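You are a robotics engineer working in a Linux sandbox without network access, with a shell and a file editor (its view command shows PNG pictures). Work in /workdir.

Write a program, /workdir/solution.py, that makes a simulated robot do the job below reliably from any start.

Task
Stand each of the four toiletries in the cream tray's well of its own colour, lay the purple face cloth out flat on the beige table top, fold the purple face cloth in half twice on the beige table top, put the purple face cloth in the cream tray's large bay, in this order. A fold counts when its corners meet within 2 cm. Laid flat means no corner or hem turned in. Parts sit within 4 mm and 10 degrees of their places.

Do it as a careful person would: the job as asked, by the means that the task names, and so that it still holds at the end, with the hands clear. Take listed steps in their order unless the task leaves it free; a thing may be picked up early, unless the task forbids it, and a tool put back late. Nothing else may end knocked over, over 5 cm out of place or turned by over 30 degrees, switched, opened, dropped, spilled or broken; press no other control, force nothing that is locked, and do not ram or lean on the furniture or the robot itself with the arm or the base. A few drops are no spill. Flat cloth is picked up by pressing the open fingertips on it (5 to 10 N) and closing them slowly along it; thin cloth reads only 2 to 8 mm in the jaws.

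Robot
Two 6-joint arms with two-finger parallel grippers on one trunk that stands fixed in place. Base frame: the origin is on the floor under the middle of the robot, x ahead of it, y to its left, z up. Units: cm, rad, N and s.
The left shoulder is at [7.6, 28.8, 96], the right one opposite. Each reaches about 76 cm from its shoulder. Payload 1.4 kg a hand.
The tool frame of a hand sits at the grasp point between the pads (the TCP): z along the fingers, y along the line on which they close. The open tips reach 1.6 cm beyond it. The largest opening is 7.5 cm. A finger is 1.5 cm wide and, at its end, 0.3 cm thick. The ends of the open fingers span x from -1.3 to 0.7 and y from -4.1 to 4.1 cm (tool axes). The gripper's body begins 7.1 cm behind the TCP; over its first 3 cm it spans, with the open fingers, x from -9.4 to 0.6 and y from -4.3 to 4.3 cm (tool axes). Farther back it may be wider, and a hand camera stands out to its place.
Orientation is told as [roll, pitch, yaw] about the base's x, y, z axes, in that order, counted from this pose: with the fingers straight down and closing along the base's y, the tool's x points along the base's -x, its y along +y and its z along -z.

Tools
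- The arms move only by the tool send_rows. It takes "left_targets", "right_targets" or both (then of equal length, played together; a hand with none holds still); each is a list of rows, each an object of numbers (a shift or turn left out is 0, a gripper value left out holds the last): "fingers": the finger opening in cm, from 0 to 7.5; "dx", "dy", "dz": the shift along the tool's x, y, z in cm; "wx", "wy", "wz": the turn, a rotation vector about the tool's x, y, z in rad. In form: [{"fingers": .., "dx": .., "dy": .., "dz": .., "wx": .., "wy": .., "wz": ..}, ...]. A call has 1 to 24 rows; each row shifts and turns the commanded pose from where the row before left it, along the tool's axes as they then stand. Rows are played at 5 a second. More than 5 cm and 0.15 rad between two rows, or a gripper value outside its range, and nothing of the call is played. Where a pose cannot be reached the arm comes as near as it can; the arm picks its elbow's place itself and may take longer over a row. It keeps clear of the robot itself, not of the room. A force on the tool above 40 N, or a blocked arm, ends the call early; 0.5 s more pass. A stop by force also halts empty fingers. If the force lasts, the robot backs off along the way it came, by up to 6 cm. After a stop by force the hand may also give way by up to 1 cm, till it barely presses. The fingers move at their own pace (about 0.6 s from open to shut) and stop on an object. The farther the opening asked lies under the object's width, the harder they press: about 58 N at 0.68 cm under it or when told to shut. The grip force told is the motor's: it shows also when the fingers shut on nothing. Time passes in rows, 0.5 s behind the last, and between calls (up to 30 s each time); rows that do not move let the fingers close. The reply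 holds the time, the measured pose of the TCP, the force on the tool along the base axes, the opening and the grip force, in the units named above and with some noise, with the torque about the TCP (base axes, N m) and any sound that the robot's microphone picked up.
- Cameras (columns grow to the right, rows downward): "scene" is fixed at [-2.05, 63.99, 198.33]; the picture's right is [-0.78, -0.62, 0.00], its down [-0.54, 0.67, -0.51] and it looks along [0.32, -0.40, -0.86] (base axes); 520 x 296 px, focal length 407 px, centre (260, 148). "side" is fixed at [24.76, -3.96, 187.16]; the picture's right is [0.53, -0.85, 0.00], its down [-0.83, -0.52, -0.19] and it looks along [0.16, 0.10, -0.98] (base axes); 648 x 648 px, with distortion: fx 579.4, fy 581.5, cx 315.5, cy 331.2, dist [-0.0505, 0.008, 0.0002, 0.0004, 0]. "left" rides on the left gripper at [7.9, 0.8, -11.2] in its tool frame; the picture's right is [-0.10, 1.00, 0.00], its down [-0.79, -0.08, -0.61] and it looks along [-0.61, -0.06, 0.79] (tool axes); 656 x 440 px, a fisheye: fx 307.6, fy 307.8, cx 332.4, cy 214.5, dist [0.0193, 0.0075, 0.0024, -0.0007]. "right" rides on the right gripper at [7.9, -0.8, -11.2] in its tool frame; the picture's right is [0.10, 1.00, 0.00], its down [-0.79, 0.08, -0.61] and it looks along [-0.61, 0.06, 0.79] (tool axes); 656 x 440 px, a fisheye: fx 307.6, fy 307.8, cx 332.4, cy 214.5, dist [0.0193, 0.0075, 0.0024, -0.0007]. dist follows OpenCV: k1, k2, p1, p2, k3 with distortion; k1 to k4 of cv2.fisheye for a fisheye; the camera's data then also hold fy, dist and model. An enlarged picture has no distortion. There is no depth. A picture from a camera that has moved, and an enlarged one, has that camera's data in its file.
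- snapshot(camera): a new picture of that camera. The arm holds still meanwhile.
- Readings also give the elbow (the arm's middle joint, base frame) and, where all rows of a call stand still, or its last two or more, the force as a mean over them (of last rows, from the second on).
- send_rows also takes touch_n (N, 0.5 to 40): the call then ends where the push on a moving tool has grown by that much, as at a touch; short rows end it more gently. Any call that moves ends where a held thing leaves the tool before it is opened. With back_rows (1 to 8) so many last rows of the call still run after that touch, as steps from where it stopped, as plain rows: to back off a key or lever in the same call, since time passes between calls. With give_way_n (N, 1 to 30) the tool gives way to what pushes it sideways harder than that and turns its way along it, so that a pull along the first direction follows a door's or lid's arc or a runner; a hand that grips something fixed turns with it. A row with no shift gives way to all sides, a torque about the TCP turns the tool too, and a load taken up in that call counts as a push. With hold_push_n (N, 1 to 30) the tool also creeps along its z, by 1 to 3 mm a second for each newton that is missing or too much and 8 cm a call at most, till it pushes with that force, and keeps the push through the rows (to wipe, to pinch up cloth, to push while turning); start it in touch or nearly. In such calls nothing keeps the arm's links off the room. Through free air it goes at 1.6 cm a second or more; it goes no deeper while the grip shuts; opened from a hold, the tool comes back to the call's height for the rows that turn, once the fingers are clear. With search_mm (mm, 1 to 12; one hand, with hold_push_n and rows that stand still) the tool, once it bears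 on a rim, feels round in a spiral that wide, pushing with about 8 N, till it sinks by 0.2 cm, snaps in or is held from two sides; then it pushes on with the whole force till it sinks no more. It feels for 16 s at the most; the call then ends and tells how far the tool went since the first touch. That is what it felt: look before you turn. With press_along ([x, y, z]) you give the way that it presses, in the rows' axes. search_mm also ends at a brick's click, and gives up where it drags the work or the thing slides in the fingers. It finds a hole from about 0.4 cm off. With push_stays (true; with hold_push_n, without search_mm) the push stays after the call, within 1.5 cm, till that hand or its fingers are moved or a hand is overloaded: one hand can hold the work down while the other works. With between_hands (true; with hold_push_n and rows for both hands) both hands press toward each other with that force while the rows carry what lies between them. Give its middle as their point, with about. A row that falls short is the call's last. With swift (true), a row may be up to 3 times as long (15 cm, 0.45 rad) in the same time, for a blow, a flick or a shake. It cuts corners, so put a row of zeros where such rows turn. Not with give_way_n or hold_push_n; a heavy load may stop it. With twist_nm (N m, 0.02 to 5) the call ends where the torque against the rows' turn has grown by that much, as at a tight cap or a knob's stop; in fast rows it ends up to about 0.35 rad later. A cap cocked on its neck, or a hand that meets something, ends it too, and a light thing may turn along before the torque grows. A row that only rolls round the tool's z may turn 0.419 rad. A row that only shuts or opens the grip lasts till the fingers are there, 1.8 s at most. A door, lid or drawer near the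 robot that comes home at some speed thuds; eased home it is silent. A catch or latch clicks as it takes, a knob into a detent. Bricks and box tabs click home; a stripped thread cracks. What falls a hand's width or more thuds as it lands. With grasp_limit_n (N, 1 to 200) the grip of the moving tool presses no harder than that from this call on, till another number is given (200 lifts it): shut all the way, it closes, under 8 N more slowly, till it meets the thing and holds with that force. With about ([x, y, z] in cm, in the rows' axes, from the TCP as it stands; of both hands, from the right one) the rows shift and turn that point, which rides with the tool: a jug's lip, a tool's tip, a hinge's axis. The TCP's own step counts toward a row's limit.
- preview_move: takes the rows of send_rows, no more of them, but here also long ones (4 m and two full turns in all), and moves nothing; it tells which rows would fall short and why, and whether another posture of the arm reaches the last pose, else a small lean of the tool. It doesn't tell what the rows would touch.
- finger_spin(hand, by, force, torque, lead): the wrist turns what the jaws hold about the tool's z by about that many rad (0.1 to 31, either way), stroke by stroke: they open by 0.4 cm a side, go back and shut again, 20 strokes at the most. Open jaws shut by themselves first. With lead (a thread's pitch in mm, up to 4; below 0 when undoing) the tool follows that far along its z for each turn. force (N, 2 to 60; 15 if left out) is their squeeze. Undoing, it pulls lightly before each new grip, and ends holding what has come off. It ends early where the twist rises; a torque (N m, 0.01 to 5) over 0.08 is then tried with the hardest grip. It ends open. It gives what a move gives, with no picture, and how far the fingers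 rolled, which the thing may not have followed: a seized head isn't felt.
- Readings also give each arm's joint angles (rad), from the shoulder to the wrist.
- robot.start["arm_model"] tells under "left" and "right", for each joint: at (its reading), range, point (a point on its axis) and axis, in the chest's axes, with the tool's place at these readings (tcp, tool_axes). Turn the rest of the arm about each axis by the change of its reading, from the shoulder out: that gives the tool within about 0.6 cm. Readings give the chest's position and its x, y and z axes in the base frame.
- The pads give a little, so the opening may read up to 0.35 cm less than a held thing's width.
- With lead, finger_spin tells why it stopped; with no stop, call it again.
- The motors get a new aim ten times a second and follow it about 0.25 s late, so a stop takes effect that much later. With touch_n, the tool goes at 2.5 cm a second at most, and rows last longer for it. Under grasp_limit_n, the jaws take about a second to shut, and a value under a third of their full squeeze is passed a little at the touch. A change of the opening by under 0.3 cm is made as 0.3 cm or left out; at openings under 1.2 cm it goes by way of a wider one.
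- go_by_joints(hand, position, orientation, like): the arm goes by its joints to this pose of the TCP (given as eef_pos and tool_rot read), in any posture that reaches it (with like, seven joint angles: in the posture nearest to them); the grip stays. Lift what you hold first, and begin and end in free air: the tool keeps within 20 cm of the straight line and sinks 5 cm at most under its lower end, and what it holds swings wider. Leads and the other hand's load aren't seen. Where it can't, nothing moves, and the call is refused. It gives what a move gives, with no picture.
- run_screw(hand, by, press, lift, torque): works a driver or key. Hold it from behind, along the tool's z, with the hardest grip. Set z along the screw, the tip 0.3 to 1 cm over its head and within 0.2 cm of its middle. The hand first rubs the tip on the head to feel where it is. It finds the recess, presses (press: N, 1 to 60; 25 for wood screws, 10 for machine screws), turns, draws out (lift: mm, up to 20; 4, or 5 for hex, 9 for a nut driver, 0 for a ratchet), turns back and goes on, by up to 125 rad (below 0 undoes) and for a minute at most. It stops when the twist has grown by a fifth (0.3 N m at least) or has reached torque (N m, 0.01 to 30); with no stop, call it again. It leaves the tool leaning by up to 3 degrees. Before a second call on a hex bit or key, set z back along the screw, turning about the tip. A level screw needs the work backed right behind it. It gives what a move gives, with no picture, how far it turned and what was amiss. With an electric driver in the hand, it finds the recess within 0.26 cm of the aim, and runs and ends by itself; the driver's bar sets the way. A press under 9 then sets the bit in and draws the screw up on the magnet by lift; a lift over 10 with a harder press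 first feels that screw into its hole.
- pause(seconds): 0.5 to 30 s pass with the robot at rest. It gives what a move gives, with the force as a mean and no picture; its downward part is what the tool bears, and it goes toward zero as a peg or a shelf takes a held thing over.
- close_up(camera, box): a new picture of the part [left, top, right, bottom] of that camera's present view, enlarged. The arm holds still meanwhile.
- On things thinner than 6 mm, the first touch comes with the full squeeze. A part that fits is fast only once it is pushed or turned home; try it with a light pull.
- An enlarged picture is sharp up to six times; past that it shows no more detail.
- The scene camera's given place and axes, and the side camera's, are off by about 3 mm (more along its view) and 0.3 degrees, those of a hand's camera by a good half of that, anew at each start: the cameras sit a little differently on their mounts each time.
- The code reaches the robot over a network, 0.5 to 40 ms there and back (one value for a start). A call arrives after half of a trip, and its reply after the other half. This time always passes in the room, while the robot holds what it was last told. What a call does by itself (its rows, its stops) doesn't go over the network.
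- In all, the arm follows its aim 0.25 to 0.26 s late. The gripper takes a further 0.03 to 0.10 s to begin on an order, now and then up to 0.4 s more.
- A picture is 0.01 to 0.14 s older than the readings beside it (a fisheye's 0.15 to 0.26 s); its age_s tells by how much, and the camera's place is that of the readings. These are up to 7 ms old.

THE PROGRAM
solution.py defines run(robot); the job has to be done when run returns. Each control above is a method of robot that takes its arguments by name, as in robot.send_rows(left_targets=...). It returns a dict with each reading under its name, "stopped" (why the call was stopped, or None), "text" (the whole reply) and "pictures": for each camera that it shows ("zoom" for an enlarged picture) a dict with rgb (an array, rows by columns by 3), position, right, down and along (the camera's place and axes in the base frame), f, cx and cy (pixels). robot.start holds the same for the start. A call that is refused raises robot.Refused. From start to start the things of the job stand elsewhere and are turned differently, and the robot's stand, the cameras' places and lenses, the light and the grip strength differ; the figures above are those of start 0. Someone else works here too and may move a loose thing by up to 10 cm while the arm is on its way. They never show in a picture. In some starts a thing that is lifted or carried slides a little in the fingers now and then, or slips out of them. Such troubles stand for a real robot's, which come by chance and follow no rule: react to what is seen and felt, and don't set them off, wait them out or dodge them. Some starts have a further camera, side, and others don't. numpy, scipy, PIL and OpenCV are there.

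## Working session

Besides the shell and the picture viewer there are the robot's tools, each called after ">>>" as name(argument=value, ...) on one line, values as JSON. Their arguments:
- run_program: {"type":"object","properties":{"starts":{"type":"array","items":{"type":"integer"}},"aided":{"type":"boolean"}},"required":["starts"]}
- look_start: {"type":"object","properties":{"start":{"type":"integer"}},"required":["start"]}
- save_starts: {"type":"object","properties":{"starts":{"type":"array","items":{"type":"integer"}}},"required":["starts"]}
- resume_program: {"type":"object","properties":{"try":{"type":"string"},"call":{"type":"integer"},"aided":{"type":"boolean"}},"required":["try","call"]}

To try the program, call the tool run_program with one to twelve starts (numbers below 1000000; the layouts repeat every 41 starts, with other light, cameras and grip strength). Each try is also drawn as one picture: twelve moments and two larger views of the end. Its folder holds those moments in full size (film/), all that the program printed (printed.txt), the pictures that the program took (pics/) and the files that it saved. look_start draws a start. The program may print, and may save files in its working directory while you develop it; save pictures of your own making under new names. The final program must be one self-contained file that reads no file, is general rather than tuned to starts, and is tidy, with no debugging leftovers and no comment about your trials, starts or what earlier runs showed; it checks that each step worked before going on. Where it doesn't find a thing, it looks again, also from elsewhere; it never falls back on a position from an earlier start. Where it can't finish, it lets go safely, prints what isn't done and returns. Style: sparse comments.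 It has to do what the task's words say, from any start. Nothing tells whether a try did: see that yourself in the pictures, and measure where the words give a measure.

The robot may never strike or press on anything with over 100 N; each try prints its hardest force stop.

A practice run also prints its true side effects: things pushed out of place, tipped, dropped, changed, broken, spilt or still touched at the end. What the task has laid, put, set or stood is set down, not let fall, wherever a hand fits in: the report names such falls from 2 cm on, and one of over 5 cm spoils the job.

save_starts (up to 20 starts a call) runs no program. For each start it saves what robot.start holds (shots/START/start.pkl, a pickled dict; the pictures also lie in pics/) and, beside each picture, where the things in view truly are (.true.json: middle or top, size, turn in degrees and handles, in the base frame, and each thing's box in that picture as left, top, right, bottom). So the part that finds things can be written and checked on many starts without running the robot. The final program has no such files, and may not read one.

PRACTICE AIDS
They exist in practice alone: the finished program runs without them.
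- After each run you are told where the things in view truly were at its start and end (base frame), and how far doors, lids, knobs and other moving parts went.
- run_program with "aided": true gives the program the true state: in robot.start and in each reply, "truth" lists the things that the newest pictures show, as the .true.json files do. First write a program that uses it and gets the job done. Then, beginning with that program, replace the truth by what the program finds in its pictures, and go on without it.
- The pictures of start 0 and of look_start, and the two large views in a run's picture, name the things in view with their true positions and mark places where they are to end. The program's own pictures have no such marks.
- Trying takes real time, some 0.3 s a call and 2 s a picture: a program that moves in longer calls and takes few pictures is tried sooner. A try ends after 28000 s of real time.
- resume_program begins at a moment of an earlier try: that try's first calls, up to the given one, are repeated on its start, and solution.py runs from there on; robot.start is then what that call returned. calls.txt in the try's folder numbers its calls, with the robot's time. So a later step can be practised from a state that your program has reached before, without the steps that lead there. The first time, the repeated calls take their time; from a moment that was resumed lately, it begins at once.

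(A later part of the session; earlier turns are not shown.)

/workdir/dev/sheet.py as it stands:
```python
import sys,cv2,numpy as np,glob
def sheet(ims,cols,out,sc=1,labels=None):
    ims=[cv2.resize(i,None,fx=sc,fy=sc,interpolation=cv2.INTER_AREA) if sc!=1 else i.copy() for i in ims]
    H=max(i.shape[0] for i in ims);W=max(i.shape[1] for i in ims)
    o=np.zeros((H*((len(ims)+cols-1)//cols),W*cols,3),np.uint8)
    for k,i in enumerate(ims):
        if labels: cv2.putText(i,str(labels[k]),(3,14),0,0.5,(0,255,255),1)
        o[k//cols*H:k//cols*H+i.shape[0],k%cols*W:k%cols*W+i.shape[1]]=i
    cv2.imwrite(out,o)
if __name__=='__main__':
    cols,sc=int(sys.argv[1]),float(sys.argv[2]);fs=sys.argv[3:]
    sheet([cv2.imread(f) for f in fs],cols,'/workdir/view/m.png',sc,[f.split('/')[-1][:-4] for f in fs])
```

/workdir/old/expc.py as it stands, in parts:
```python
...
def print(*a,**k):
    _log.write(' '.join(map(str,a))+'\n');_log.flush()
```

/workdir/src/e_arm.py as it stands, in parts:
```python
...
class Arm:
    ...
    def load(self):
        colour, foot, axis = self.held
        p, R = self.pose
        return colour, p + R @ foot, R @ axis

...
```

```bash
cd /workdir && cat src/f_bot.py src/b_view.py; cat dev/ev.sh
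```

```text
class Trouble(Exception):
    """A step did not work; the caller looks again and has another try."""


class Hopeless(Exception):
    """Further tries would not help."""


class Bot:
    """Moves the hands to true poses and takes corrected pictures."""

    def __init__(self, robot):
        pictures = robot.start['pictures']
        self.room_views = [FixedView(pictures[name]) for name in ('scene', 'side') if name in pictures]
        self.robot, self.world = robot, World(find_table(self.room_views))
        self.left, self.right = self.arms = [Arm(n, robot.start, self.world) for n in ('left', 'right')]
        self.stopped, self.forced = None, False

    def other(self, arm):
        return self.right if arm is self.left else self.left

    def send(self, rows, **options):
        try:
            reply = self.robot.send_rows(**{arm.name + '_targets': r for arm, r in rows.items()}, **options)
        except self.robot.Refused as refusal:
            raise Trouble(f'refused: {refusal}')
        openings = [arm.opening for arm in self.arms]
        for arm in self.arms:
            arm.read(reply)
        self.stopped = reply['stopped'] or next((str(v) for k, v in reply.items() if 'out of reach' in k), None)
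        self.forced = bool(reply['stopped']) and 'held thing' not in self.stopped
        trace('send', self, rows, reply)
        if any([arm.notice_slide(opening) for arm, opening in zip(self.arms, openings)]):
            raise Trouble('the load has slid in the fingers')
        return self.stopped is None

    def play(self, paths, step=4.0, fingers=None, rest=0, press=False, **options):
        """Runs the hands together through lists of poses, with one opening or one for the start and for each pose.
        With `press` the next move starts from this one's aim."""
        aims = {arm: [arm.aim or (arm.read_p, arm.read_R)] + [arm.as_read(*pose) for pose in path] for arm, path in paths.items()}
        rows, firsts = {arm: [] for arm in aims}, []
        for i in range(max(map(len, aims.values())) - 1):
            legs = {arm: (a[min(i, len(a) - 1)], a[min(i + 1, len(a) - 1)]) for arm, a in aims.items()}
            need = max(rows_between(a, b, step) for a, b in legs.values())
            firsts.append(max(map(len, rows.values())))
            for arm, (a, b) in legs.items():
                p, R = blend(a, b, np.linspace(0, 1, math.ceil(need) + 1)) if need > 0.003 else ([], [])
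                for k in range(len(p) - 1):
                    values = np.r_[R[k].T @ (p[k + 1] - p[k]), rotvec(R[k].T @ R[k + 1])]
                    rows[arm].append(dict(zip(('dx', 'dy', 'dz', 'wx', 'wy', 'wz'), values.tolist())))
        for arm, r in rows.items():
            end = len(r)
            r += [{} for _ in range(max(rest, not r))]
            for k, opening in zip(firsts + [end], [] if fingers is None else np.atleast_1d(fingers)):
                r[k]['fingers'] = float(opening)
            arm.aim = None
        for i in range(0, len(r), 24):
            if not self.send({arm: r[i:i + 24] for arm, r in rows.items()}, **options):
                return False
        for arm in aims:
            arm.aim = aims[arm][-1] if press else None
        return True

    def move(self, arm, p, R=None, **options):
        return self.play({arm: [(np.asarray(p, float), arm.pose[1] if R is None else R)]}, **options)

    def rise(self, heights, **options):
        """Raises hands to these heights, {arm: z}."""
        paths = {}
        for arm, z in heights.items():
            levels = np.linspace(arm.pose[0][2], z, 2 + int(max(z - arm.pose[0][2], 0) / 2.4))[1:]
            paths[arm] = list(zip(*arm.kin.forward(arm.column(arm.joints(), levels))[:2]))
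        return self.play(paths, **options)

    def grip(self, arms, opening, rest=1):
        self.send({arm: [{'fingers': float(opening)}] + [{} for _ in range(rest)] for arm in arms})

    def go(self, goals, fingers=None, rest=1):
        """Takes hands to poses in free air along planned ways; one after the other if they hinder each other."""
        def astray(arm):
            return norm(arm.pose[0] - goals[arm][0]) > 2.0 or norm(rotvec(arm.pose[1].T @ goals[arm][1])) > 0.15

        cramped = fingers is not None and any(arm.gaps(arm.joints(), fingers) < 1 and fingers > arm.opening + 0.3 for arm in goals)
        for attempt, arms in enumerate([list(goals)] + [[arm] for arm in goals] * 2):
            if attempt and not astray(arms[0]):
                continue
            step = 3.0 if any(arm.held for arm in arms) else 4.6
            paths = {arm: arm.route(*goals[arm], max(arm.opening, 0 if cramped else fingers or 0), step) for arm in arms}
            for arm, path in paths.items():
                arm.slack = np.zeros(6)
                if path is None:
                    raise Trouble(f'no free way for the {arm.name} hand')
            self.play(paths, step, None if cramped else fingers, rest)
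            if self.forced:
                raise Trouble(f'stopped on the way: {self.stopped}')
        if any(astray(arm) for arm in goals):
            raise Trouble(f'a hand falls short: {self.stopped}')
        if cramped:
            self.grip(goals, fingers, 2)

    def settle(self, arm, p, R, within=0.1):
        """Repeats a short move till the soft joints have got there."""
        for _ in range(4):
            self.move(arm, p, R, step=2.5, rest=1)
            if norm(arm.pose[0] - p) < within or self.stopped:
                break

    def park(self, *arms):
        goals = {}
        for arm in arms:
            heading = 1.0 * np.sign(arm.kin.base[1])
            p = lifted(arm.kin.base + 19 * toward(heading), 99.0)
            if norm(arm.pose[0] - p) > 3:
                goals[arm] = p, tool(heading)
        if goals:
            self.go(goals, rest=0)

    def make_way(self, arm, *places):
        other = self.other(arm)
        if any(np.sign(other.kin.base[1]) * (other.pose[0][1] - p[1]) < 32 for p in places):
            self.park(other)

    def look(self, arm):
        view = View(self.robot.snapshot(camera=arm.name)['pictures'][arm.name], arm.tint)
        arm.tint = view.tint
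        other = self.other(arm)
        view.hidden |= view.behind(*other.balls(other.joints(), other.opening))
        self.world.digest(arm, view)
        trace('look', self, arm, view)
        return view

    def enlarge(self, arm, point, half):
        """A sharp picture of what lies within `half` cm of a point."""
        view = self.look(arm)
        uv, size = view.project(point), half * view.focal[0] / norm(point - view.origin)
        box = np.clip([uv - size, uv + size], 0, view.raw.shape[1::-1]).astype(int).ravel().tolist()
        picture = self.robot.close_up(camera=arm.name, box=box)['pictures']['zoom']
        close = FixedView({**picture, 'position': view.origin, **dict(zip(('right', 'down', 'along'), view.axes.T))})
        close.tint = view.tint
        return close

    def lookout(self, arm, target, turned=0.0, ahead=14.0, height=98.0):
        """A free pose whose camera has `target` in plain view, about `ahead` cm in front of it."""
        heading = arm.heading(target)
        yaw, lean, away, z = (a.ravel() for a in np.meshgrid(heading + turned + rad([0, -20, 20, -45, 45, -70, 70]), rad([0, 15, 30]),
                                                             [ahead, ahead + 6, ahead + 13, ahead + 21], [height, height - 4]))
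        R = tool(yaw, lean)
        p = lifted(target[:2] - toward(yaw) * (away + 20 * lean)[:, None], z) - (R @ CAMERA) * [1, 1, 0]
        cost = np.abs(yaw - heading - turned) + lean + (away - ahead) / 10 + (height - z) / 10
        cost[arm.room(p, R, 7.5, flying=True) < 2] = np.inf
        if not np.isfinite(cost.min()):
            raise Trouble(f'no place to look from for the {arm.name} hand')
        return p[cost.argmin()], R[cost.argmin()]

    def watch(self, targets, turned=0.0, ahead=14.0):
        """Views of places on the table, {arm: xy}."""
        goals = {arm: self.lookout(arm, np.asarray(xy, float), turned, ahead) for arm, xy in targets.items()}
        if len(goals) == 2 and norm(goals[self.left][0] - goals[self.right][0]) < 30:
            return [view for arm in goals for view in self.watch({arm: targets[arm]}, turned, ahead)]
        if len(goals) == 1:
            self.make_way(*goals.keys(), *(g[0] for g in goals.values()))
        self.go(goals, None if any(arm.held for arm in goals) else 7.5, rest=2)
        return [self.look(arm) for arm in goals]

    def scan(self, first=(), turned=0.0):
        """Views of the places `first`, then of all the table, one after another."""
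        right_edge = self.world.pose('table')[1] - TABLE_SIZE[1] / 2
        columns = right_edge + np.array([14, 36, 58, 80, 100])
        for x, y in [xy[:2] for xy in first] + [(38, y) for y in columns] + [(60, y) for y in columns[::-1]]:
            try:
                yield from self.watch({self.left if y > 3 else self.right: [x, y]}, turned)
            except Trouble:
                continue


def blur(image, sigma):
    return cv2.GaussianBlur(image.astype(np.float32), (0, 0), sigma)


def sample(image, uv):
    """Values at pixel places; NaN outside the picture."""
    uv = np.asarray(uv)
    flat = (np.atleast_2d(uv.reshape(-1, 2) if uv.ndim < 3 else uv.reshape(-1, uv.shape[-2], 2)) - 0.5).astype(np.float32)
    flat = flat if flat.ndim == 3 else flat[None]
    values = cv2.remap(image.astype(np.float32, copy=False), flat[..., 0], flat[..., 1], cv2.INTER_LINEAR,
                       borderMode=cv2.BORDER_CONSTANT, borderValue=[float('nan')] * 4)
    return values.reshape(uv.shape[:-1] + image.shape[2:])


def grown(mask, pixels):
    disc = cv2.getStructuringElement(cv2.MORPH_ELLIPSE, (2 * abs(pixels) + 1,) * 2)
    return (cv2.dilate if pixels > 0 else cv2.erode)(mask.astype(np.uint8), disc) > 0


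def blobs(mask, least):
    labels, count = ndimage.label(mask)
    sizes = np.bincount(labels.ravel(), minlength=count + 1)
    return [labels == k for k in np.argsort(-sizes) if k and sizes[k] >= least]


class FixedView:
    """A picture of a camera that stands in the room."""

    def __init__(self, picture):
        self.raw, self.picture = picture['rgb'], picture
        self.hidden = np.zeros(self.raw.shape[:2], bool)

    def at(self, image, points):
        p = self.picture
        d = (points - p['position']) @ np.array([p[k] for k in ('right', 'down', 'along')]).T
        a = d[..., :2] / np.maximum(d[..., 2:], 1)
        bend = 1 + p.get('dist', [0])[0] * np.minimum(norm(a), 1)[..., None] ** 2
        return sample(image, [p['cx'], p['cy']] + p['f'] * a * bend)


class View:
    """A picture of a hand's fisheye, with its colours balanced on the table top."""
    HUES = {'red': (345, 12, 0.42), 'orange': (12, 42, 0.42), 'green': (115, 175, 0.3), 'blue': (205, 236, 0.48),
            'purple': (243, 285, 0.25), 'pink': (300, 345, 0.22)}

    def __init__(self, picture, tint=None):
        self.raw = picture['rgb']
        self.focal = np.array([picture['f'], picture['fy']])
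        self.centre = np.array([picture['cx'], picture['cy']])
        self.dist = picture['dist']
        self.origin = self.read_origin = np.array(picture['position'], float)
        self.axes = self.read_axes = np.array([picture[k] for k in ('right', 'down', 'along')], float).T
        self.balance(tint)
        outline = np.array([[90, 440], [100, 290], [235, 135], [430, 135], [565, 290], [575, 440]], np.int32)
        self.by_fingers = cv2.fillPoly(np.zeros(self.grey.shape, np.uint8), [outline], 1) > 0
        self.gripper = grown(self.by_fingers & (self.value < 85) & (self.saturation < 0.45), 3)
        self.hidden = self.gripper.copy()

    def balance(self, tint):
        smooth = blur(self.raw, 0.7)
        grid = np.stack(np.meshgrid(np.arange(27.0, 60), np.arange(-15.0, 70)), -1)
        v = sample(smooth, self.project(lifted(grid, TABLE_Z))).reshape(-1, 3)
        v = v[v[:, 1] > 80]
        v = v[(v[:, 1] > 1.04 * v[:, 2]) & (v[:, 1] > 0.75 * v[:, 0]) & (v[:, 1] < 1.1 * v[:, 0])]
        level = np.median(v[:, 1]) if len(v) > 50 else 180.0
        if tint is None:
            v = v[v.max(1) < 235]
            tint = np.median(v / v[:, 1:2], 0)
        self.tint = tint
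        self.rgb = (smooth * (160 / (level * tint))).astype(np.float32)
        self.grey = self.rgb.mean(2)
        soft = blur(self.rgb, 0.9)
        self.hue, self.saturation, self.value = cv2.split(cv2.cvtColor(soft, cv2.COLOR_RGB2HSV))
        self.coolness = (soft[..., 2] - soft[..., :2].mean(2)) / (self.value + 1)
        self.plain = (self.saturation < 0.25) & (self.value > 75)
        self.table = self.plain & (self.coolness > -0.16) & (self.coolness < np.where(smooth.max(2) > 228, 0.12, 0.055))

    def covered(self, points):
        hull = cv2.convexHull(self.project(points).astype(np.int32))
        return cv2.fillConvexPoly(np.zeros(self.grey.shape, np.uint8), hull, 1) > 0

    def behind(self, centres, radii):
        """The pixels that these balls cover."""
        mask, offset = np.zeros(self.grey.shape, np.uint8), centres - self.origin
        for uv, size, facing in zip(self.project(centres), radii / norm(offset), unit(offset) @ self.axes[:, 2]):
            if facing > 0.2:
                cv2.circle(mask, tuple(uv.astype(int).tolist()), int(1.15 * size * self.focal[0]) + 4, 1, -1)
        return mask > 0

    def colour(self, name):
        low, high, least = self.HUES[name]
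        return ((self.hue - low) % 360 < (high - low) % 360) & (self.saturation > least) & (self.value > 35)

    def project(self, points):
        d = (np.asarray(points, float) - self.origin) @ self.axes
        r = norm(d[..., :2]) + 1e-9
        t = np.arctan2(r, d[..., 2])
        return self.centre + self.focal * d[..., :2] * (t * self.bend(np.minimum(t, 1.5)) / r)[..., None]

    def bend(self, t):
        return 1 + t * t * np.polyval(self.dist[::-1], t * t)

    def local_rays(self, uv):
        a = (np.asarray(uv, float) - self.centre) / self.focal
        r = norm(a) + 1e-9
        t = r
        for _ in range(6):
            t = r / self.bend(t)
        return np.concatenate([a * (np.sin(t) / r)[..., None], np.cos(t)[..., None]], -1)

    def rays(self, uv):
        return self.local_rays(uv) @ self.axes.T

    def on_plane(self, uv, z):
        d = self.rays(uv)
        return self.origin[:2] + d[..., :2] * ((z - self.origin[2]) / np.minimum(d[..., 2], -0.02))[..., None]

    def at(self, image, points):
        return sample(image, self.project(points))

    def zoom(self, points):
        """How many pixels count as one at these points: more where they are very near."""
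        return np.clip(18 / norm(points - self.origin), 1, 3)

    def edges(self, image, points, outward, reach, least, ridge=0.0):
        """Looks within `reach` pixels of each point, along `outward`, for the steepest fall of the image,
        or for a bright line `ridge` cm wide. Gives the pixels and which of them were found."""
        uv, zoom = self.project(points), self.zoom(points)
        along = (self.project(points + 0.01 * outward) - uv) / 0.01
        way, steps = unit(along) * zoom[:, None], np.arange(-reach - 9, reach + 9.1, 0.5)
        profile = sample(image, uv[:, None] + way[:, None] * steps[:, None])
        seen = np.isfinite(profile).all(1)
        profile = np.nan_to_num(profile)
        if ridge:
            index = np.arange(len(steps))
            side = np.clip(np.round(2 * ridge * norm(along) / zoom), 4, 16).astype(int)[:, None]
            a, b = (profile - np.take_along_axis(profile, np.clip(index + s * side, 0, index[-1]), 1) for s in (1, -1))
            response = ndimage.gaussian_filter1d(np.minimum(a, b) / 2 + (a + b) / 4, 1.5, axis=1)
        else:
            response = -ndimage.gaussian_filter1d(profile, 1.5, axis=1, order=1) * 2
        best = np.where(np.abs(steps) <= reach, response, -1e9).argmax(1)
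        a, b, c = (response[np.arange(len(best)), best + k] for k in (-1, 0, 1))
        shift = steps[best] + 0.25 * np.clip((a - c) / np.minimum(a - 2 * b + c, -1e-9), -1, 1)
        return uv + way * shift[:, None], seen & (b > least) & (b >= np.maximum(a, c))
#!/bin/bash
# events of a run without sends and looks: ev.sh RUN [pattern]
grep -vE '^ *[0-9.]+ +(send|look|slid|load|seated|close|stretch) ' /workdir/runs/$1/log.txt | sed -e 's/np.float64//g; s/array//g' | grep -E "${2:-.}" | cut -c1-${W:-170}
```

```bash
cd /workdir; W=420 dev/ev.sh 065_start76 | tail -20; ls runs | tail -30 | tr '\n' ' '
```

```text
176.4 OUTLINE 1 seen 1.0 area 0.28 open 0.27 [[30.8, -7.9, 76.1], [33.8, -8.6, 74.3], [32.0, -9.4, 74.5], [30.9, -8.6, 74.4]] call 3
176.4 BEFORE {'12': 2.0, '13': 2.9, '14': 3.1, '23': 1.4, '24': 1.9, '34': 0.7} [[33.8, -8.6, 74.3], [32.0, -9.4, 74.5], [30.9, -8.6, 74.4], [30.8, -7.9, 76.1]]
186.8  STEP down tip 2.6 75.1 open 6.98 [2.0, -4.0, 7.0]  [[30.7, -7.8, 76.1], [33.7, -8.6, 74.3], [32.0, -9.4, 74.5], [30.8, -8.5, 74.4]]
190.2  STEP shut tip 1.71 75.28 open 1.01 [2.0, -1.0, 6.0]  [[30.7, -8.0, 77.2], [32.2, -8.5, 74.8], [30.6, -9.2, 75.0], [30.2, -8.0, 74.7]]
202.7  laid [('l', [1.1, 0.4, 77.2])] [[37.0, 38.8, 77.9], [39.0, 38.8, 76.4], [37.7, 37.8, 76.1], [36.7, 39.0, 75.9]]
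210.7 OUTLINE 2 seen 1.0 area 0.25 open 0.26 [[28.9, 38.9, 75.9], [33.7, 38.6, 75.4], [33.8, 38.4, 74.7], [29.2, 38.2, 74.7]] call 18
210.7 shape 18 [13.91 14.02 15.35 16.16] [1.78 0.65 1.37 0.38] 0.25
210.7 AFTER {'12': 0.2, '13': 4.5, '14': 4.8, '23': 4.6, '24': 4.9, '34': 0.8} [[33.7, 38.6, 75.4], [33.8, 38.4, 74.7], [29.2, 38.2, 74.7], [28.9, 38.9, 75.9]]
210.7 BAY [[-7.681942824549154, -10.32134409060182], [7.424350701202584, 5.711394938332466]]
213.6  peek 3 [28.68 37.96] [-4.8 -3.  19.1]
044_start77 044_start88 044_start92 044_start93 045_start76 046_start76 047_start76 048_start76 049_start76 050_start76 051_start76 052_start76 053_start76 054_start76 055_start76 056_start123 056_start128 056_start133 056_start142 056_start150 056_start158 057_start76 058_start76 059_start76 060_start76 061_start76 062_start76 063_start76 064_start76 065_start76 
```

```bash
cd /workdir && cat src/a_geo.py | head -70; python3 - <<'E'
import pickle,glob
d=pickle.load(open(sorted(glob.glob('runs/065_start76/o*.pkl'))[-1],'rb'))
print(d['T'])
E
```

```text
"""Packs the shower kit: four toiletries into their wells, then the face cloth flat, folded twice and into the bay."""
import collections
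import itertools
import math

import cv2
import numpy as np
from scipy import ndimage
from scipy.spatial.transform import Rotation

TABLE_Z = 74.0
TABLE_SIZE = np.array([80.0, 122.0])
FLOOR_Z = 74.4
RIM_Z = 77.4
RING_Z = 76.15
KIT_HALF = np.array([14.5, 16.0])
BAY_X = -4.3
BAY_HALF = np.array([9.6, 15.4])
WELL_X = 10.0
RED_HALF = 8.0
LEAFLET_HALF = np.array([9.7, 21.0])
LEAFLET_HEIGHT = 26.5
LEAFLET_SLOPE = 0.48
CLOTH_SIDE = 29.5
PLATE = (17.0, 47.0, 85.0)  # the robot's stand reaches this far ahead, aside and up

# colour: radius, height, place of its well across the cream tray
TOILETRIES = {'pink': (2.5, 5.0, -3.85), 'green': (1.4, 7.4, -11.55),
              'orange': (1.75, 9.9, 3.85), 'blue': (2.1, 10.9, 11.55)}

DOWN = np.diag([-1.0, 1.0, -1.0])
UP = np.array([0.0, 0.0, 1.0])
TIP = np.array([-0.3, 0.0, 1.6])
CAMERA = np.array([7.9, 0.0, -11.2])
rad = np.radians


def norm(v):
    return np.linalg.norm(v, axis=-1)


def unit(v):
    v = np.asarray(v, float)
    return v / (norm(v)[..., None] + 1e-12)


def wrap(angle, period=2 * np.pi):
    return (angle + period / 2) % period - period / 2


def bearing(v):
    return np.arctan2(v[..., 1], v[..., 0])


def toward(angle):
    return np.stack([np.cos(angle), np.sin(angle)], -1)


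def left_of(v):
    return np.stack([-v[..., 1], v[..., 0]], -1)


def lifted(xy, z):
    xy = np.asarray(xy, float)[..., :2]
    return np.concatenate([xy, np.broadcast_to(z, xy.shape[:-1])[..., None]], -1)


def placed(pose, xy):
    """Points of a frame (x, y, yaw) in the base frame."""
    xy, u = np.asarray(xy, float), toward(pose[2])
{'name': 'purple face cloth', 'centre': [37.0, 44.8, 76.0], 'corners': [[44.2, 51.3, 76.9], [30.2, 49.7, 76.2], [29.2, 38.2, 74.7], [45.4, 39.0, 74.7]], 'top_z': 78.0, 'own_corners': [[28.9, 38.9, 75.9], [33.7, 38.6, 75.4], [33.8, 38.4, 74.7], [29.2, 38.2, 74.7]], 'lies_open': 0.26}
```

```bash
cd /workdir && cat dev/lib.py; cat dev/zs.py; for r in 056_start123 056_start128 056_start133 056_start142 056_start150 056_start158 057_start76 058_start76 059_start76 060_start76 061_start76; do echo $r; W=200 dev/ev.sh $r 'FOLD '; ls runs/$r/z*.pkl 2>/dev/null | wc -l; done; ls runs/*/z*.pkl | wc -l
```

```text
import sys,glob,pickle,time
sys.path[:0]=['/workdir/dev']
from sheet import sheet
for _f in sorted(glob.glob('/workdir/src/[a-w]_*.py')): exec(compile(open(_f).read(),_f,'exec'))
np.set_printoptions(suppress=True,linewidth=220,precision=2)


def load_view(f):
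    d=pickle.load(open(f,'rb'));p=dict(d['pic']);p['rgb']=cv2.imdecode(p['rgb'],1)[:,:,::-1].copy()
    p['position']=d['origin'];p['right'],p['down'],p['along']=d['axes'].T
    v=View(p,d['tint']);W=World([60,25]);W.x=d['x'];W.known=d['known'];W.filled=d['filled'];W.loose=d.get('loose') or {c:(f,UP) for c,f in d.get('standing',{}).items() if c not in d['filled']};W.leaflet=d.get('leaflet')
    return v,W,d
def show(imgs,cols=3,scale=1.0,name='m'):
    imgs=[cv2.resize(np.clip(i,0,255).astype(np.uint8),None,fx=scale,fy=scale,interpolation=cv2.INTER_AREA) for i in imgs]
    h=max(i.shape[0] for i in imgs);w=max(i.shape[1] for i in imgs);rows=-(-len(imgs)//cols);o=np.zeros((rows*h,cols*w,3),np.uint8)
    for k,i in enumerate(imgs):o[k//cols*h:k//cols*h+i.shape[0],k%cols*w:k%cols*w+i.shape[1]]=i if i.ndim==3 else i[...,None]
    cv2.imwrite('/workdir/view/%s.png'%name,o[:,:,::-1])
def draw(o,C=None,size=300,half=24,marks=()):
    g=np.stack(np.meshgrid(np.linspace(half,-half,size),np.linspace(half,-half,size)),-1)[...,::-1]+o.centre
    im=np.zeros((size,size,3))
    for v in o.views[::-1]:
        s=v.at(v.raw,lifted(g,74.3));ok=np.isfinite(s[...,0])&((v.at(v.hidden,lifted(g,74.3))<.5)|(im.sum(2)==0));im[ok]=s[ok]
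    im=im.astype(np.uint8).copy();px=lambda p:tuple(((half-(np.array(p)[:2]-o.centre))[::-1]*size/2/half).astype(int).tolist())
    for p,s in zip(o.ring[::3],o.seen[::3]):im[min(max(px(p)[1],0),size-1),min(max(px(p)[0],0),size-1)]=(0,255,0) if s else (255,0,0)
    for c in o.corners:cv2.circle(im,px(c.at),3,(0,255,255),1);cv2.putText(im,'%.0f'%(10*c.squareness),px(c.at-3*c.inward),0,.4,(0,0,0),1)
    if C is not None:
        for i,p in enumerate(C):cv2.circle(im,px(p),2,(255,255,0),-1);cv2.putText(im,str(i),px(np.array(p[:2])+[.5,-.7]),0,.35,(255,255,0),1)
    for p in marks:cv2.drawMarker(im,px(p),(255,0,0),1,8,1)
    return im


def raw_view(f):
    """view with its read pose, arm with its readings, and the saved record"""
    import re,os
    v,W,d=load_view(f);run=os.path.dirname(f);n=int(f[-7:-4])
    line=[l for l in open(run+'/log.txt') if ' look %d '%n in l][0];sl=np.radians(np.array(re.search(r'sl \[(.*?)\]',line).group(1).split(),float))
    start=pickle.load(open('/workdir/shots/%d/start.pkl'%(int(run.split('start')[1])%41),'rb'));arm=Arm(d['arm'],start,W);k=W.SLOT[d['arm']];x=W.x
    arm.slack=sl;p,R=d['pose'];arm.read_p,arm.read_R=p,R
    for _ in range(3):
        arm.read_q=arm.kin.inverse(arm.read_p,arm.read_R)[0];s,r=arm.error(arm.read_q,x[k:k+6],sl);arm.read_p,arm.read_R=p-s,r.T@R
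    v.read_origin=arm.read_p+arm.read_R@(R.T@(v.origin-p)-x[k+9:k+12]);v.read_axes=arm.read_R@turn(x[k+6:k+9]).T@R.T@v.axes
    arm.held=d['held'];return v,arm,W,d
"""zs.py COLS files..: peeks with the true corners marked"""
import sys,pickle,cv2,numpy as np
ims=[]
for f in sys.argv[2:]:
    d=pickle.load(open(f,'rb')); p=d['pic']; im=cv2.imdecode(p['rgb'],1)
    im=np.clip(im*(150/np.percentile(im.max(2),50))**0.7,0,255).astype(np.uint8)
    if d['C'] is not None:
        for i,c in enumerate(d['C']):
            q=c-p['position']; z=q@p['along']; u,v=p['cx']+p['f']*(q@p['right'])/z,p['cy']+p['f']*(q@p['down'])/z
            if z>0 and abs(u)<2000 and abs(v)<2000: cv2.circle(im,(int(u),int(v)),3,(0,255,255),1); cv2.putText(im,'%.1f'%(c[2]-74),(int(u)+5,int(v)),0,.4,(0,255,255),1)
    im=cv2.resize(im,(440,440),interpolation=cv2.INTER_AREA); cv2.putText(im,f[5:-4],(3,12),0,.4,(0,0,255),1); ims.append(im)
n=int(sys.argv[1]); ims+=[ims[0]*0]*(-len(ims)%n)
cv2.imwrite('/workdir/view/m.png',np.vstack([np.hstack(ims[i:i+n]) for i in range(0,len(ims),n)]))
056_start123
306.9 FOLD 1 [[0.8, 0.9, 74.9, 74.3], [-2.0, 0.9, 74.3, 74.5]] hems 29.7 29.6 idx [3 2 0 1]
339.4 FOLD 2 L1 [30.9, 5.8, 74.3] L2..4 [[0.7, 1.0, 74.8], [0.5, 0.5, 76.0], [1.0, -0.8, 76.4]] spread 1.8
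359.2 FOLD 2 L1 [30.9, 5.9, 74.3] L2..4 [[0.7, 1.0, 74.8], [0.5, 0.5, 76.0], [1.0, -0.8, 76.4]] spread 1.8
377.5 FOLD 2 L1 [30.9, 5.9, 74.3] L2..4 [[0.7, 1.0, 74.8], [0.5, 0.5, 76.0], [1.0, -0.8, 76.4]] spread 1.8
397.1 FOLD 2 L1 [30.9, 5.9, 74.3] L2..4 [[0.7, 1.0, 74.8], [0.5, 0.5, 76.0], [0.9, -0.8, 76.4]] spread 1.8
416.9 FOLD 2 L1 [30.9, 5.9, 74.3] L2..4 [[0.7, 1.0, 74.8], [0.5, 0.5, 76.0], [0.9, -0.8, 76.4]] spread 1.8
436.9 FOLD 2 L1 [31.0, 6.1, 74.3] L2..4 [[0.7, 1.0, 74.8], [0.5, 0.5, 75.9], [0.9, -0.8, 76.4]] spread 1.8
8
056_start128
356.4 FOLD 1 [[-1.3, -0.7, 75.0, 74.5], [-3.4, -0.4, 74.3, 74.3]] hems 28.9 29.1 idx [2 1 3 0]
389.6 FOLD 2 L1 [40.1, 4.5, 76.6] L2..4 [[-7.8, -4.4, 76.7], [-6.9, -4.9, 74.7], [-3.5, -6.3, 74.3]] spread 9.0
410.5 FOLD 2 L1 [40.4, 4.5, 76.7] L2..4 [[-7.9, -4.4, 76.5], [-7.1, -4.8, 74.5], [-2.0, -6.4, 74.3]] spread 9.0
431.6 FOLD 2 L1 [42.1, 4.8, 77.0] L2..4 [[-7.1, -4.1, 76.1], [-6.5, -4.5, 74.3], [-0.6, -5.9, 74.3]] spread 8.2
472.0 FOLD 2 L1 [37.4, 30.5, 74.7] L2..4 [[-1.3, 5.0, 75.3], [-1.9, -7.9, 75.0], [7.5, 16.5, 77.8]] spread 26.1
6
056_start133
351.5 FOLD 1 [[2.4, 0.8, 75.3, 74.4], [-0.6, 0.7, 74.8, 74.9]] hems 29.7 29.5 idx [3 2 0 1]
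381.9 FOLD 2 L1 [31.5, 12.6, 74.3] L2..4 [[2.3, 1.0, 75.0], [-1.1, 0.0, 74.9], [-0.3, -1.0, 75.5]] spread 3.5
543.0 FOLD 1 [[-0.6, 1.4, 75.7, 74.3], [-6.0, 1.8, 74.6, 74.3]] hems 29.6 29.5 idx [2 1 3 0]
2
056_start142
276.8 FOLD 1 [[0.9, 0.5, 75.0, 74.4], [-0.9, 0.6, 75.3, 74.4]] hems 29.7 29.7 idx [3 2 0 1]
315.2 FOLD 2 L1 [33.1, 27.3, 74.3] L2..4 [[0.9, 0.5, 74.8], [-0.3, -0.1, 75.3], [-1.0, -1.7, 76.3]] spread 2.9
345.4 FOLD 2 L1 [33.1, 27.3, 74.3] L2..4 [[0.8, 0.6, 74.8], [-0.4, -0.1, 75.3], [-1.1, -1.7, 76.3]] spread 3.0
375.8 FOLD 2 L1 [33.0, 27.3, 74.3] L2..4 [[0.9, 0.6, 74.8], [-0.3, -0.1, 75.3], [-1.0, -1.7, 76.3]] spread 3.0
404.8 FOLD 2 L1 [33.0, 27.3, 74.3] L2..4 [[0.9, 0.6, 74.8], [-0.3, -0.1, 75.3], [-1.0, -1.7, 76.3]] spread 3.0
434.8 FOLD 2 L1 [33.0, 27.3, 74.3] L2..4 [[0.9, 0.6, 74.8], [-0.3, -0.1, 75.3], [-1.0, -1.7, 76.3]] spread 3.0
464.9 FOLD 2 L1 [33.0, 27.3, 74.3] L2..4 [[0.9, 0.6, 74.8], [-0.3, -0.1, 75.3], [-1.0, -1.7, 76.3]] spread 3.0
495.1 FOLD 2 L1 [33.0, 27.3, 74.3] L2..4 [[0.9, 0.6, 74.8], [-0.3, -0.1, 75.3], [-1.0, -1.7, 76.3]] spread 3.0
525.4 FOLD 2 L1 [33.0, 27.3, 74.3] L2..4 [[0.9, 0.5, 74.8], [-0.3, -0.1, 75.3], [-1.0, -1.7, 76.3]] spread 2.9
10
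056_start150
270.6 FOLD 1 [[-1.4, -1.8, 74.9, 74.3], [2.7, -1.2, 75.7, 74.3]] hems 29.4 29.7 idx [3 2 0 1]
332.9 FOLD 1 [[-0.5, -2.0, 75.3, 74.3], [2.5, -1.7, 75.7, 74.3]] hems 29.2 29.3 idx [3 2 0 1]
452.9 FOLD 1 [[-0.8, -1.8, 75.0, 74.7], [2.7, -1.6, 75.1, 74.3]] hems 29.7 29.7 idx [3 2 0 1]
0
056_start158
441.2 FOLD 1 [[-1.3, -1.0, 74.5, 74.4], [-3.1, -2.1, 75.8, 74.3]] hems 29.3 28.1 idx [3 2 0 1]
599.5 FOLD 1 [[-28.3, -0.3, 74.5, 74.3], [-27.6, -0.1, 74.3, 74.3]] hems 29.2 29.3 idx [0 3 1 2]
0
057_start76
0
058_start76
0
059_start76
0
060_start76
0
061_start76
129.1 FOLD 1 [[-0.0, -1.1, 75.5, 74.3], [-1.7, -0.8, 74.6, 74.3]] hems 29.5 29.8 idx [3 2 0 1]
165.9 FOLD 2 L1 [33.8, -8.6, 74.3] L2..4 [[-1.8, 0.8, 74.5], [-2.9, 0.0, 74.4], [-3.0, -0.7, 76.1]] spread 3.1
3
117
```

```bash
cd /workdir && export OMP_NUM_THREADS=1 && python3 dev/zs.py 4 runs/056_start123/z*.pkl 2>&1 | tail -2; ls runs/056_start123/z*.pkl runs/061_start76/z*.pkl runs/056_start142/z*.pkl; python3 dev/zs.py 4 $(ls runs/056_start123/z*.pkl | head -3) $(ls runs/061_start76/z*.pkl) $(ls runs/056_start142/z*.pkl | head -3) $(ls runs/056_start133/z*.pkl | head -2)
```

```text
runs/056_start123/z10.pkl
runs/056_start123/z11.pkl
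runs/056_start123/z13.pkl
runs/056_start123/z15.pkl
runs/056_start123/z17.pkl
runs/056_start123/z19.pkl
runs/056_start123/z21.pkl
runs/056_start123/z23.pkl
runs/056_start142/z06.pkl
runs/056_start142/z07.pkl
runs/056_start142/z09.pkl
runs/056_start142/z11.pkl
runs/056_start142/z13.pkl
runs/056_start142/z15.pkl
runs/056_start142/z17.pkl
runs/056_start142/z19.pkl
runs/056_start142/z21.pkl
runs/056_start142/z23.pkl
runs/061_start76/z03.pkl
runs/061_start76/z04.pkl
runs/061_start76/z06.pkl
```

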